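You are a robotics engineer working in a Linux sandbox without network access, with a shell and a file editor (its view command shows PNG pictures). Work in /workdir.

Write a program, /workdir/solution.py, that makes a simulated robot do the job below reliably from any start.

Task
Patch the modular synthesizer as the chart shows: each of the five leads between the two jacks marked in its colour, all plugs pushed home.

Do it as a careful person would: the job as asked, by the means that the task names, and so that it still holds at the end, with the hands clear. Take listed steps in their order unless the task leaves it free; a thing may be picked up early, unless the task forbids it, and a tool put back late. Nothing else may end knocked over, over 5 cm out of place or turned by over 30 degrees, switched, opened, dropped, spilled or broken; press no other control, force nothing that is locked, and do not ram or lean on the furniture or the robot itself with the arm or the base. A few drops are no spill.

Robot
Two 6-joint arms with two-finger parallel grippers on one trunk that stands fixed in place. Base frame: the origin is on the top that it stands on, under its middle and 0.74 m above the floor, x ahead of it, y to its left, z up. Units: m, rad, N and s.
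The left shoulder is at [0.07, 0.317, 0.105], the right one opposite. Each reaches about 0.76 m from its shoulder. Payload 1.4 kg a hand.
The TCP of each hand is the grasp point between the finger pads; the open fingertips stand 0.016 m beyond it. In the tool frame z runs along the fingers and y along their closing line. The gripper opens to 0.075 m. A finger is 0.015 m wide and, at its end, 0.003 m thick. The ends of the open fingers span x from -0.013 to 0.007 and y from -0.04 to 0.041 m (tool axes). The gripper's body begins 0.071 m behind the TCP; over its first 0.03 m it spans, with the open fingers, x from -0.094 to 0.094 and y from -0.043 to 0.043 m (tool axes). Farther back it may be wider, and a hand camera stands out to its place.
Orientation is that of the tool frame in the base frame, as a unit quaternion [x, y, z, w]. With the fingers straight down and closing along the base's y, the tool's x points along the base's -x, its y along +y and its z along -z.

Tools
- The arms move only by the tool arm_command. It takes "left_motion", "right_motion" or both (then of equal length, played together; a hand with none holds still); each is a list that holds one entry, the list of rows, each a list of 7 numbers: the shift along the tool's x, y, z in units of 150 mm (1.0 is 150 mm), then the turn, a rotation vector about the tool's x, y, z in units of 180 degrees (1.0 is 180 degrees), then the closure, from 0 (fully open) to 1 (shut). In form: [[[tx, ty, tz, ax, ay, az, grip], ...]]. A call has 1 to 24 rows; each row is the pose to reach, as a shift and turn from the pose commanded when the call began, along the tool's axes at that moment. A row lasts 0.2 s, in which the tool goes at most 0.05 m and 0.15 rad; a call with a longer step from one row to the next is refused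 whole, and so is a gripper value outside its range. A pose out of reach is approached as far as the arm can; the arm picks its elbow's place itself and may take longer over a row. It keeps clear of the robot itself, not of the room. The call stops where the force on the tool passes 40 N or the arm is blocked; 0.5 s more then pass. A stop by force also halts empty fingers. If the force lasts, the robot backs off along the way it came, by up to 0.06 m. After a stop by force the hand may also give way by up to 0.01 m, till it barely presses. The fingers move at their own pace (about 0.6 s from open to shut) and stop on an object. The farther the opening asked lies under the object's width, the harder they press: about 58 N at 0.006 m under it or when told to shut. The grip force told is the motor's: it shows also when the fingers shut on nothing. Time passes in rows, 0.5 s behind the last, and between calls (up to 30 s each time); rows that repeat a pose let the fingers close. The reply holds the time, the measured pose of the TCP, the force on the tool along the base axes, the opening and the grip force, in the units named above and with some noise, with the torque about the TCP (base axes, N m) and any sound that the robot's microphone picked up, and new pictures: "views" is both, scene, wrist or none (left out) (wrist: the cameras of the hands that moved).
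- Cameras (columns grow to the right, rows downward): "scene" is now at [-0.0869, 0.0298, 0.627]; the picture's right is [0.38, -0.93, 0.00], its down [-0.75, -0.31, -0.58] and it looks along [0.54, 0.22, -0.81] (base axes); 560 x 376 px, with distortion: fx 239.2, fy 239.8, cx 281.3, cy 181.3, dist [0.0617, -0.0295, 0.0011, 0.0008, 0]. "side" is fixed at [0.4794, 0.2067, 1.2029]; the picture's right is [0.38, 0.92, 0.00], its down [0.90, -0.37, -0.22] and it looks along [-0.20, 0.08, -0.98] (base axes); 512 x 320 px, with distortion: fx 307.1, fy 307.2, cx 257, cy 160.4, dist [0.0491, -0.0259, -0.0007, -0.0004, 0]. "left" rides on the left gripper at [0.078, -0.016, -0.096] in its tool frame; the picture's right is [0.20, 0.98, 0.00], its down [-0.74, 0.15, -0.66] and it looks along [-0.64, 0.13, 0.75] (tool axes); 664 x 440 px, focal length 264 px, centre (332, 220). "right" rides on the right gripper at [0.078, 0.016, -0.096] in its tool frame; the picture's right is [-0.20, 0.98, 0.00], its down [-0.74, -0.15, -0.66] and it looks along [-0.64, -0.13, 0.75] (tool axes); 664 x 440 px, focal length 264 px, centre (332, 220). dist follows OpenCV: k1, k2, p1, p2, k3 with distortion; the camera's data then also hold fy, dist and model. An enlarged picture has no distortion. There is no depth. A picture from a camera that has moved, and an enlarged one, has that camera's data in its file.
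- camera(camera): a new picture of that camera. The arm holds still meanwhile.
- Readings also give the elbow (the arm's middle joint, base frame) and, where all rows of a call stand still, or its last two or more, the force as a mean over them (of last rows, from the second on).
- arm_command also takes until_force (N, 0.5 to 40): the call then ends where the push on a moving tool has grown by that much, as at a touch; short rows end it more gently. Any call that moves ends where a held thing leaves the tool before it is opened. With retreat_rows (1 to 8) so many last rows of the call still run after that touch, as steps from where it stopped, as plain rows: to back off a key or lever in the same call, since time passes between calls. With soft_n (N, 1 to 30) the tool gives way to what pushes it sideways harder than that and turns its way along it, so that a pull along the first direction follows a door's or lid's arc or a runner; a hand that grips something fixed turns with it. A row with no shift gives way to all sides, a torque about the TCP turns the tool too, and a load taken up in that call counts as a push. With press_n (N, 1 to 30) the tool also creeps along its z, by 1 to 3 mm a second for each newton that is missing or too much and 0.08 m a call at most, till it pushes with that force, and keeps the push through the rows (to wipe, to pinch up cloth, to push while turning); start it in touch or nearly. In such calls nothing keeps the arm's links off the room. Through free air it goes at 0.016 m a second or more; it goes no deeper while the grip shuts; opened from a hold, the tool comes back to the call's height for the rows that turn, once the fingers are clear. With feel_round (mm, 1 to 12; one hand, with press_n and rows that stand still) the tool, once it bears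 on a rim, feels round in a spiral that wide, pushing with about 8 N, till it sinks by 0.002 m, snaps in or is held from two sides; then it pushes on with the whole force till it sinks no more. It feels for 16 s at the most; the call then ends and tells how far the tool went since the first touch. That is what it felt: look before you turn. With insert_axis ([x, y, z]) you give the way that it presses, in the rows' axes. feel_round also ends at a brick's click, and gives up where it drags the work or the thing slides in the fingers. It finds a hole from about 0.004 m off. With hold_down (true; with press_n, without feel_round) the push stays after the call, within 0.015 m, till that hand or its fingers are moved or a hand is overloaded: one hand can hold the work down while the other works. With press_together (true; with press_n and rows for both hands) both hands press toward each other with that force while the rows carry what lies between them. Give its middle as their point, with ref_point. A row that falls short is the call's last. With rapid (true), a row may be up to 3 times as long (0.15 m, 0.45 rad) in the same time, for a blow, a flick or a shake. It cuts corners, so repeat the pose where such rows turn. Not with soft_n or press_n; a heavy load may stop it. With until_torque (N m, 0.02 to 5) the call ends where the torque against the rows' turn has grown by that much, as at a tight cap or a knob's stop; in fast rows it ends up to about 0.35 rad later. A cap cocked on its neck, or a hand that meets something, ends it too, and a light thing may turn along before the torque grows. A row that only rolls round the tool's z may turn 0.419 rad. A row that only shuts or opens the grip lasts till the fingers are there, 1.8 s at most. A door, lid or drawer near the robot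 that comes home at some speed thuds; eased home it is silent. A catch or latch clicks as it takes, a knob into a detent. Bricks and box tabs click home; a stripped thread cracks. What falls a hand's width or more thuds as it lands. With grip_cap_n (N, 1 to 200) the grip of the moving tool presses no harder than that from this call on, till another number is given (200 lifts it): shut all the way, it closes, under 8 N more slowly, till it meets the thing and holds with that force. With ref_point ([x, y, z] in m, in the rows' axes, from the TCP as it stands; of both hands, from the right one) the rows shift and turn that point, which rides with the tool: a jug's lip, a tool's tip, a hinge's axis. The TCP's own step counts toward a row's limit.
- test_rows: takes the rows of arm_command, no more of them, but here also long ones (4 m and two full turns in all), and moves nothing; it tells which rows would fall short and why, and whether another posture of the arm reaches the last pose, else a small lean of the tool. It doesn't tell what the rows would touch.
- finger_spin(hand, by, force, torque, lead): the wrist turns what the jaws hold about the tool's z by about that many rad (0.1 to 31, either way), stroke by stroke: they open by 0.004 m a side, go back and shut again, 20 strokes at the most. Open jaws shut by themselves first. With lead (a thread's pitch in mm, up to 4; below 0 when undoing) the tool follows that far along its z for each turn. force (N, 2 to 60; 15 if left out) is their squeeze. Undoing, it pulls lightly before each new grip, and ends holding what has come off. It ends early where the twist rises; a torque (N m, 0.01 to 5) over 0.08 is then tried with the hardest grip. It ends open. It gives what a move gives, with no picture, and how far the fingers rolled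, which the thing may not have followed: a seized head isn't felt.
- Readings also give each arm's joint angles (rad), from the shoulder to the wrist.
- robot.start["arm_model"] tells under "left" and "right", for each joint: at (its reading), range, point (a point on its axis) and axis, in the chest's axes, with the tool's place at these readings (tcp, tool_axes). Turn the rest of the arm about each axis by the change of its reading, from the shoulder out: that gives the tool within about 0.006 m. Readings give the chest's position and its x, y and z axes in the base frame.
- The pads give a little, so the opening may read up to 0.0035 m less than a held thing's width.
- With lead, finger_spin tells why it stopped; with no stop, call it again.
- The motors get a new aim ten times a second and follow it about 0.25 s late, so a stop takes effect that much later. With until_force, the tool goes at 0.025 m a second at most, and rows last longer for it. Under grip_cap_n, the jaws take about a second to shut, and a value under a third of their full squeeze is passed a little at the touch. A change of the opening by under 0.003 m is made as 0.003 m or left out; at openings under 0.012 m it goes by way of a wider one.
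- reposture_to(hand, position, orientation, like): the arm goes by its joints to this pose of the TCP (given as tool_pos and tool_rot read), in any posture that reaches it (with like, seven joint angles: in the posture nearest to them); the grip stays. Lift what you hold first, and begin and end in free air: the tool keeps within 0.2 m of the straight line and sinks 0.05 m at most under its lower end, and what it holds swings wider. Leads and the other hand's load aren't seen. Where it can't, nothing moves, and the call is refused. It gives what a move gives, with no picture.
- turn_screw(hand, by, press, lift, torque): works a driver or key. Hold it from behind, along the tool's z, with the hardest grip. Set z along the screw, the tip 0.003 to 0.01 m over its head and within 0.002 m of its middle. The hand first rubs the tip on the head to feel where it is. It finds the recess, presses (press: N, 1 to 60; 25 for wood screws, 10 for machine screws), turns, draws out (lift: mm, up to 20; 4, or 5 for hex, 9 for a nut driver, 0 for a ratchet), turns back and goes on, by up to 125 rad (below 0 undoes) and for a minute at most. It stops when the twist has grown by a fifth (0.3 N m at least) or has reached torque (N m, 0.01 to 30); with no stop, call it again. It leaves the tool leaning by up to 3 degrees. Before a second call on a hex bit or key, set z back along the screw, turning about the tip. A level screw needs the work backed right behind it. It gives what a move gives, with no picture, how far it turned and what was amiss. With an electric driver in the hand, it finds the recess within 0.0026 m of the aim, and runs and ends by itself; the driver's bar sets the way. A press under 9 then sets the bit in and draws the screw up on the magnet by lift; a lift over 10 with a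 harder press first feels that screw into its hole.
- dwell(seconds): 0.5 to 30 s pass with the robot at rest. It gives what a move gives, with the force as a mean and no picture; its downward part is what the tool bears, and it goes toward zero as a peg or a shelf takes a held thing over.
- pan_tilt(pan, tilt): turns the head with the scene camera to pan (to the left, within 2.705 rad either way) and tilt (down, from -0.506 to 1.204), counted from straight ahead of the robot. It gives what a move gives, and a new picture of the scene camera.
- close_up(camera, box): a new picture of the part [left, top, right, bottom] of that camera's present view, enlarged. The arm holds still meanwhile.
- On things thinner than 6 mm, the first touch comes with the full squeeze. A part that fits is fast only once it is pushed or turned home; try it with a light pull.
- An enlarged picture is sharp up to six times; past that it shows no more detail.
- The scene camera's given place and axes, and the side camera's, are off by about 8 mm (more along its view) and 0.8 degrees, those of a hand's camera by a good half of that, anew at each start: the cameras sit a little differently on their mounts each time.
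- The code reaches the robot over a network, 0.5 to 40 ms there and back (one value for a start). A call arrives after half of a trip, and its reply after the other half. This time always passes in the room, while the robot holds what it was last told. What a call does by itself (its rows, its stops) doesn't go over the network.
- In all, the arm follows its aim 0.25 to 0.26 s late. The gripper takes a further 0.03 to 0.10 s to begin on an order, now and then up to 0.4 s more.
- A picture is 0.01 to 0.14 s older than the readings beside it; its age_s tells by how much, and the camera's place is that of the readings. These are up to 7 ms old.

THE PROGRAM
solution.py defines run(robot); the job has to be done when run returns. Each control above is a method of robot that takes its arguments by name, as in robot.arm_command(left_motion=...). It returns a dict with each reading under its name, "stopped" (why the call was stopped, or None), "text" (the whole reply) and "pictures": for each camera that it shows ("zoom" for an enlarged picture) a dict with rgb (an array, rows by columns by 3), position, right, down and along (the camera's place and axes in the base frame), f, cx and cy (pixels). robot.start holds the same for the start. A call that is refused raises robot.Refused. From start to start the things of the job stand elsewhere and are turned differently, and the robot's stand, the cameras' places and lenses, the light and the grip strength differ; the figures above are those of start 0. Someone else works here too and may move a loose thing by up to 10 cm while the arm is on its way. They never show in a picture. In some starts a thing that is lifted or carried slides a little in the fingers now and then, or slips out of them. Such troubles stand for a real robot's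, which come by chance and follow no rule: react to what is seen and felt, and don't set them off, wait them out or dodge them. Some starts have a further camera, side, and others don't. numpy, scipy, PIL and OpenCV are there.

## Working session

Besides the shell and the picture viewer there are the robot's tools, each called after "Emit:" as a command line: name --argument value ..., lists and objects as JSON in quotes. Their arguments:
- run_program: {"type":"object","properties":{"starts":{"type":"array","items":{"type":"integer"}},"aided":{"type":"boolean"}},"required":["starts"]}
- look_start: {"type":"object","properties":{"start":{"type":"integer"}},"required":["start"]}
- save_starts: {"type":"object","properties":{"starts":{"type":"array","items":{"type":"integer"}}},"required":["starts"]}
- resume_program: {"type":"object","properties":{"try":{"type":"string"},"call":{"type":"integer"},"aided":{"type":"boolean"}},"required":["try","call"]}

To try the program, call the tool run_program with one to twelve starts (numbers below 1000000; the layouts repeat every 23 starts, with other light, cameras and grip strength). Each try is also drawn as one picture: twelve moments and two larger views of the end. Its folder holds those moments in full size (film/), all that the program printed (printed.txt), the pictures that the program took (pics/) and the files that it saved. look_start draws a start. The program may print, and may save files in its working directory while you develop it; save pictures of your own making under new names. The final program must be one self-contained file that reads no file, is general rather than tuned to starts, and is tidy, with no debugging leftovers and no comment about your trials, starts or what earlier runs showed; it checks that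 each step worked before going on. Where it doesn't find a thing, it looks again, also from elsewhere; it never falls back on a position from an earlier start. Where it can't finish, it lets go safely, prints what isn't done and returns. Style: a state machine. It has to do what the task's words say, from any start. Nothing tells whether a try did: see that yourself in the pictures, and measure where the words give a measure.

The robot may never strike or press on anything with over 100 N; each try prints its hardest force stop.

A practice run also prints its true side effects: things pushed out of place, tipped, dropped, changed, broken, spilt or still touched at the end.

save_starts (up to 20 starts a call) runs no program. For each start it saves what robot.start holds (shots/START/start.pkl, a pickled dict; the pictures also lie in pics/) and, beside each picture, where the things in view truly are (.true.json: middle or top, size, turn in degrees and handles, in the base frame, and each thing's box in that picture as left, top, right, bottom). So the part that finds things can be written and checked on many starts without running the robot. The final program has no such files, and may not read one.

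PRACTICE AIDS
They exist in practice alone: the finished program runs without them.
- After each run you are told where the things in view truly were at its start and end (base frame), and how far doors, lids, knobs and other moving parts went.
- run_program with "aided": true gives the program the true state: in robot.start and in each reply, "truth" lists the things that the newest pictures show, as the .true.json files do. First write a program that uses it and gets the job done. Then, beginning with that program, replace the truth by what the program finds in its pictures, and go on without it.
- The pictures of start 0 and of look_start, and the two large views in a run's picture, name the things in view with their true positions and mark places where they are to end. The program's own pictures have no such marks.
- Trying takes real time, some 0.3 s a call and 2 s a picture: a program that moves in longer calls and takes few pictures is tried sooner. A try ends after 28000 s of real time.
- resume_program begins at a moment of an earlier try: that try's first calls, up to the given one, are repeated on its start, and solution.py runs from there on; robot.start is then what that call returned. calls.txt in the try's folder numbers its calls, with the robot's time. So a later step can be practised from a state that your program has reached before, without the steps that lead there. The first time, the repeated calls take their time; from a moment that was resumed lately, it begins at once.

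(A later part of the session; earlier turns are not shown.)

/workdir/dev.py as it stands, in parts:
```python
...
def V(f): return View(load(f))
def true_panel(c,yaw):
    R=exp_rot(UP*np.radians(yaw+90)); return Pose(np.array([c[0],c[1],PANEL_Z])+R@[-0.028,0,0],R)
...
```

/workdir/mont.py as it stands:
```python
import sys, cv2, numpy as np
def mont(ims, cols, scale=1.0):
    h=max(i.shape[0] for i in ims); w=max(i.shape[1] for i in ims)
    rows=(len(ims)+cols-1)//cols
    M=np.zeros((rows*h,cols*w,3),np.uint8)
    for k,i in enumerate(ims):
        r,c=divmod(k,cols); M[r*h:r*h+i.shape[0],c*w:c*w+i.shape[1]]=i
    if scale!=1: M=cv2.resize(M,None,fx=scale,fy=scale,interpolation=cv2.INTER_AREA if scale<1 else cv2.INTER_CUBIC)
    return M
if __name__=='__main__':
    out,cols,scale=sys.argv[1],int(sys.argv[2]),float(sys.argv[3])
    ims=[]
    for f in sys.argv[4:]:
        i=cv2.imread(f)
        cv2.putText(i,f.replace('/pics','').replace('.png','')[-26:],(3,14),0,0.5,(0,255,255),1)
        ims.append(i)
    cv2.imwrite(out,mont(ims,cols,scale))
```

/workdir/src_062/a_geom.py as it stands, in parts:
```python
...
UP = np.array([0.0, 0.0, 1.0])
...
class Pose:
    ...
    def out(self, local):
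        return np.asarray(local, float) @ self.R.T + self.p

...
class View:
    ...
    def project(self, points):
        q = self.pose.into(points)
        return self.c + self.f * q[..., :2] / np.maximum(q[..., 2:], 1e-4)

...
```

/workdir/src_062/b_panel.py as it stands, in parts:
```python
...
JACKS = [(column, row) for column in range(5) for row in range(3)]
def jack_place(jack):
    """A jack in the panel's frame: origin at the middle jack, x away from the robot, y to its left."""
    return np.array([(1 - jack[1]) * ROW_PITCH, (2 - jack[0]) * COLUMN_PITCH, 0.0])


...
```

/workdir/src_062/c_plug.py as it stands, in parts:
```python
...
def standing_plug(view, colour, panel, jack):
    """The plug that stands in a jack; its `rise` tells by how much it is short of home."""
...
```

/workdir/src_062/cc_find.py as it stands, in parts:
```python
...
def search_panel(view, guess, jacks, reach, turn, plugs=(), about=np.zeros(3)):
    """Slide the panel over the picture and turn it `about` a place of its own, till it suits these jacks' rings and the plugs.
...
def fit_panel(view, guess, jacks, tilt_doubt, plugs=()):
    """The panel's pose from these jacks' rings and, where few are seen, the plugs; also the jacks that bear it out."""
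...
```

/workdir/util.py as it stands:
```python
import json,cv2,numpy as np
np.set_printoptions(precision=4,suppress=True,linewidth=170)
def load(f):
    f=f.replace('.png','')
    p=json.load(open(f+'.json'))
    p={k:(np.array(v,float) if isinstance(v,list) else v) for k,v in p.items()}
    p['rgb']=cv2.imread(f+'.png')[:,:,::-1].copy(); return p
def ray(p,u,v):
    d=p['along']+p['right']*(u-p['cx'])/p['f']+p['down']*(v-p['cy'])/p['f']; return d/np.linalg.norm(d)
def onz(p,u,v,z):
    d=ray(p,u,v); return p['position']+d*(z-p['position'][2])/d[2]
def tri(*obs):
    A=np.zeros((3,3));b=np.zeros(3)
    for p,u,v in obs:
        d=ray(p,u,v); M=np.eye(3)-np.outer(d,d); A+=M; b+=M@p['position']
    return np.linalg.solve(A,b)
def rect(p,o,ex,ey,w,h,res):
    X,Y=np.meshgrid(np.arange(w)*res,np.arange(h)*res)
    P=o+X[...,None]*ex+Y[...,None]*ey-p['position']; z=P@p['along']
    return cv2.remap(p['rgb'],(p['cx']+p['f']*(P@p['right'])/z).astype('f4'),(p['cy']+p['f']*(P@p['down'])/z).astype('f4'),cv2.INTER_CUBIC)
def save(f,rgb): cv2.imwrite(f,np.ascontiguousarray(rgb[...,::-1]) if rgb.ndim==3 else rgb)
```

View /workdir/v/end062.png

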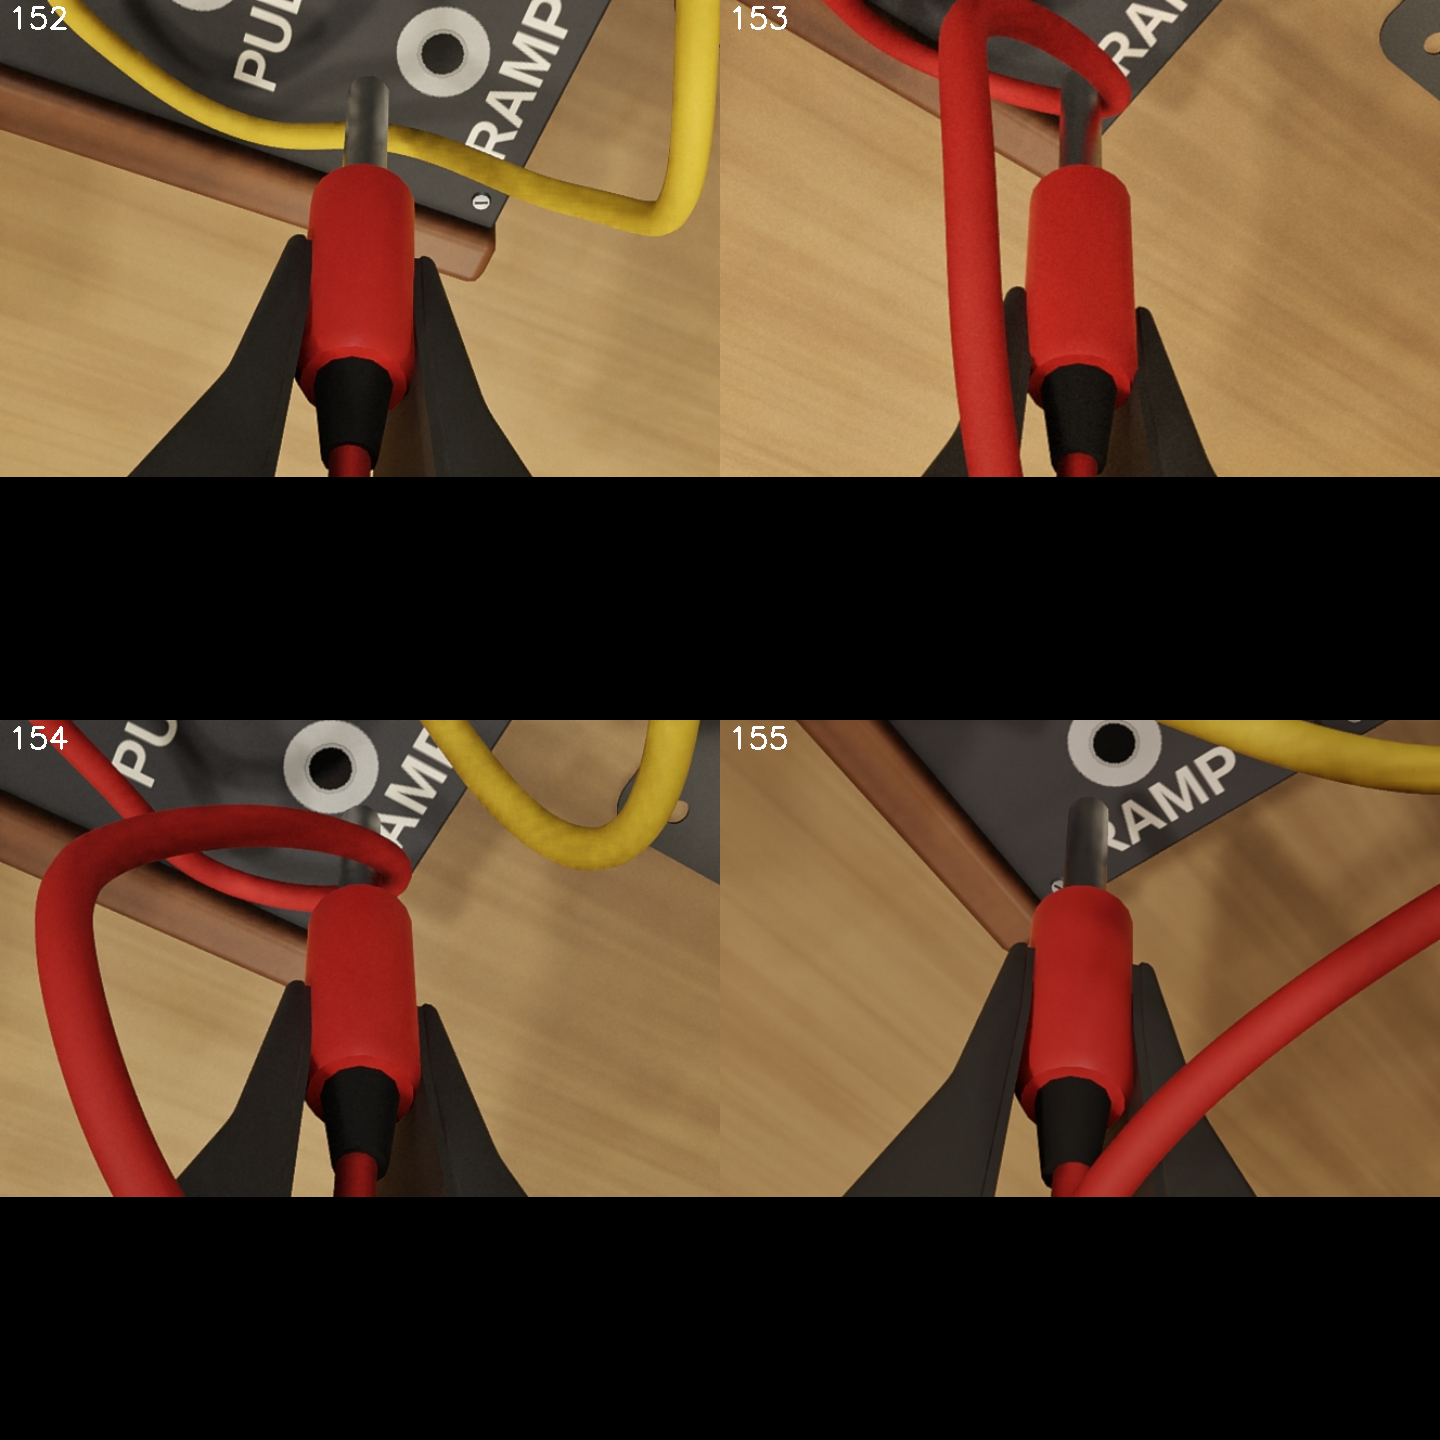

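```bash
cd /workdir && cat > t94.py <<'EOF'
from dev import *
CH=dict(red=[(0,2),(1,0)],yellow=[(1,2),(2,1)],green=[(4,0),(1,1)],blue=[(4,1),(3,0)],purple=[(3,2),(2,2)])
S={152:(.225,.279,-87),153:(.251,.273,-89),154:(.242,.269,-90),155:(.233,.325,-95),151:(.252,.274,-89),150:(.243,.219,-92)}
ims=[]
for s,(x,y,yaw) in S.items():
    fs=sorted(glob.glob('runs/062_start%d/pics/*_zoom.png'%s),key=lambda f:int(f.split('/')[-1].split('_')[0]))
    v=V(fs[-1])
    try:
        panel,rings=fit_panel(v,search_panel(v,true_panel((x,y),yaw),[j for j in JACKS if j not in sum(CH.values(),[])],0.03,0.1),JACKS,0.01)
        print(s,fs[-1][-13:],' '.join('%s%d%d:%.1f(%.2f)'%(c[0],*j,p.rise*1e3,p.score) for c in CH for j in CH[c] for p in [standing_plug(v,c,panel,j)]))
    except Exception as e: print(s,'err',e); continue
    if s>=152:
        u=v.project(panel.out(jack_place((2,2))+0.012*UP)).astype(int); h=75
        im=cv2.getRectSubPix(v.rgb,(3*h,2*h),(float(u[0]),float(u[1])))
        im=cv2.resize(im,(720,480),interpolation=cv2.INTER_CUBIC); cv2.putText(im,str(s),(8,28),0,1,(255,255,255),2); ims.append(im)
cv2.imwrite('v/end062b.png',np.vstack([np.hstack(ims[:2]),np.hstack(ims[2:])])[...,::-1])
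EOF
timeout 200 python3 t94.py
```

```text
152 1442_zoom.png r02:1.0(0.67) r10:0.9(0.84) y12:0.9(0.92) y21:0.0(0.38) g40:0.9(0.85) g11:1.5(0.87) b41:0.8(0.81) b30:1.3(0.53) p32:1.0(0.71) p22:2.1(0.97)
153 1423_zoom.png r02:0.8(0.67) r10:0.8(0.80) y12:0.9(0.86) y21:1.0(0.52) g40:1.2(0.70) g11:1.2(0.67) b41:0.8(0.76) b30:1.5(0.90) p32:1.1(0.85) p22:1.7(0.94)
154 1354_zoom.png r02:-1.3(0.54) r10:0.9(0.85) y12:0.1(0.90) y21:0.5(0.25) g40:0.1(0.52) g11:1.1(0.36) b41:0.1(0.77) b30:0.8(0.65) p32:0.4(0.92) p22:1.3(0.90)
155 1379_zoom.png r02:0.5(1.00) r10:0.6(0.62) y12:-0.1(0.77) y21:-0.1(0.58) g40:0.4(0.60) g11:-0.5(0.59) b41:0.1(0.84) b30:0.1(0.76) p32:0.0(0.95) p22:0.6(0.72)
151 1429_zoom.png r02:0.0(0.99) r10:0.2(0.73) y12:-0.5(0.85) y21:-0.3(0.81) g40:-0.4(0.83) g11:-1.1(0.78) b41:-0.3(0.88) b30:-0.1(0.55) p32:-0.2(0.95) p22:-0.2(0.73)
150 1397_zoom.png r02:0.5(0.77) r10:1.6(0.91) y12:0.0(0.83) y21:0.8(0.75) g40:-0.0(0.67) g11:-0.1(0.92) b41:0.2(0.86) b30:0.2(0.54) p32:0.5(0.65) p22:0.2(0.75)
```

View /workdir/v/end062b.png

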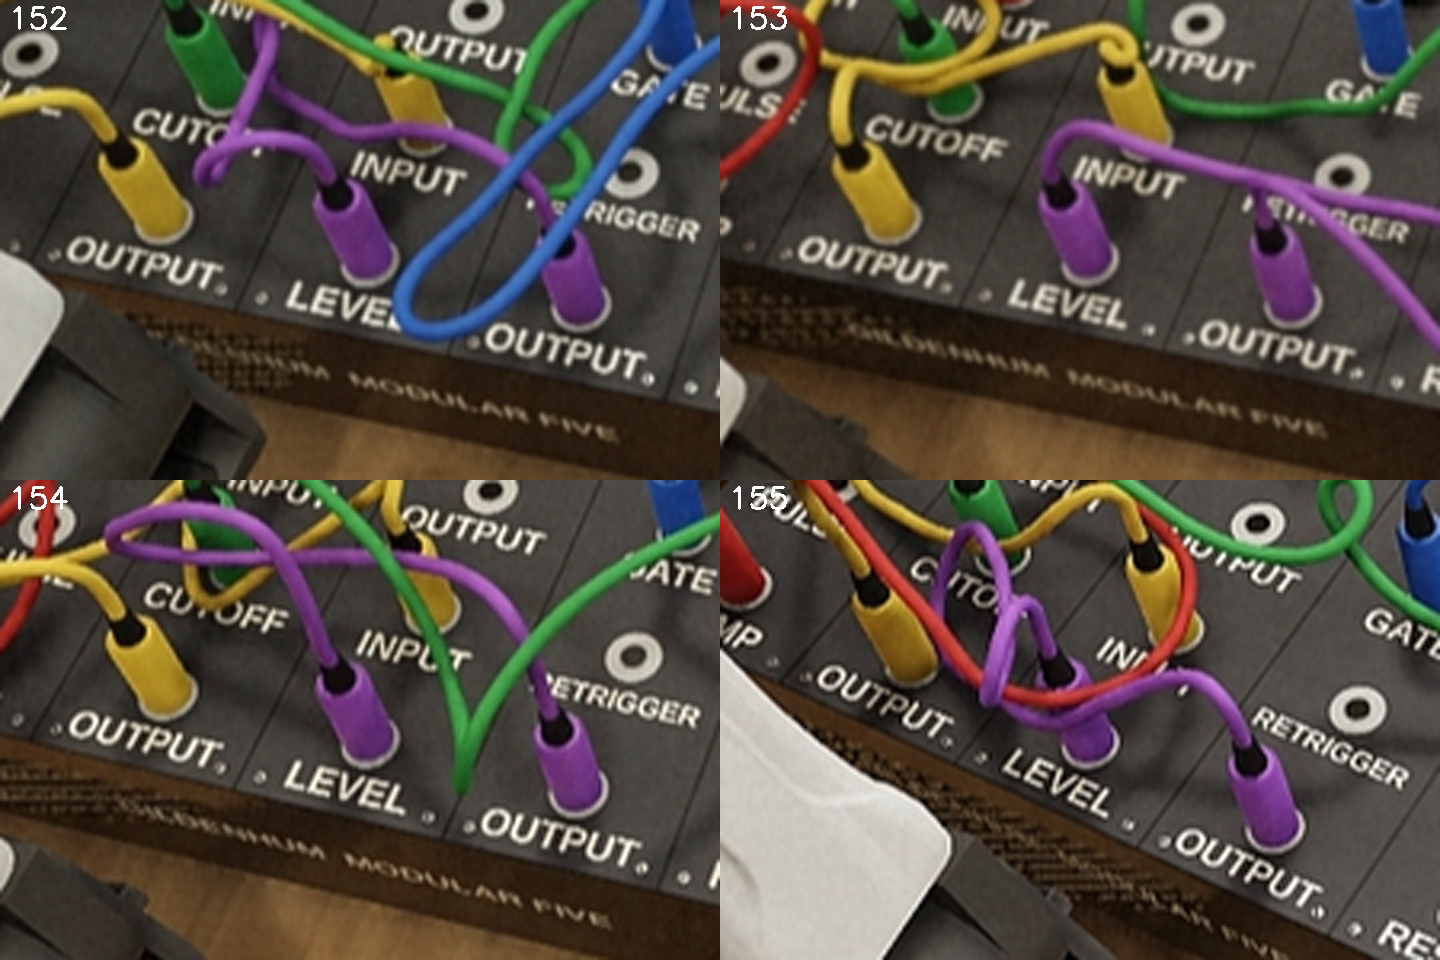

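```bash
cd /workdir && python3 - <<'EOF'
import glob,re,numpy as np
tot=nosnap=0
for d in sorted(sum((glob.glob('runs/%s_*'%n) for n in ('048','054','061')),[])):
    blocks=re.split(r'\n(?===)',open(d+'/log.txt').read())
    snapped={}; heard=False; jack=None; final={}
    for b in blocks:
        name=b.split()[1]
        st=re.findall(r'standing \((\d), (\d)\) rise (-?[\d.]+) s(-?[\d.]+)',b)
        if name in('take_aim','enter'): heard=False
        if 'snap' in b: heard=True
        if name=='check' and st: jack=st[-1][:2]
        if name=='withdraw' and jack: snapped[jack]=heard
        if name=='inspect' and st: final={s[:2]:(float(s[2]),float(s[3])) for s in st}
    tot+=len(snapped); nosnap+=sum(not v for v in snapped.values())
    if final:
        med=np.median([r for r,s in final.values() if s>0.6]); r,s=final[('2','2')]
        if r-med>0.0006 or not all(snapped.values()): print(d[5:],'LEVEL +%.1f mm (s%.2f) snapped'%((r-med)*1e3,s),snapped.get(('2','2')),'no snap:',[k for k,v in snapped.items() if not v])
print(tot,'plugs,',nosnap,'without a snap')
EOF
cat src/*.py | cmp - solution.py && echo clean
```

```text
048_start100 LEVEL +0.1 mm (s0.96) snapped True no snap: [('0', '2')]
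048_start106 LEVEL +0.7 mm (s0.56) snapped True no snap: []
048_start111 LEVEL +0.1 mm (s0.59) snapped False no snap: [('2', '2')]
048_start96 LEVEL +0.8 mm (s0.73) snapped True no snap: []
048_start99 LEVEL +0.9 mm (s0.86) snapped True no snap: []
054_start131 LEVEL +-0.2 mm (s0.94) snapped True no snap: [('0', '2')]
061_start147 LEVEL +2.0 mm (s0.68) snapped True no snap: []
359 plugs, 3 without a snap
clean
```

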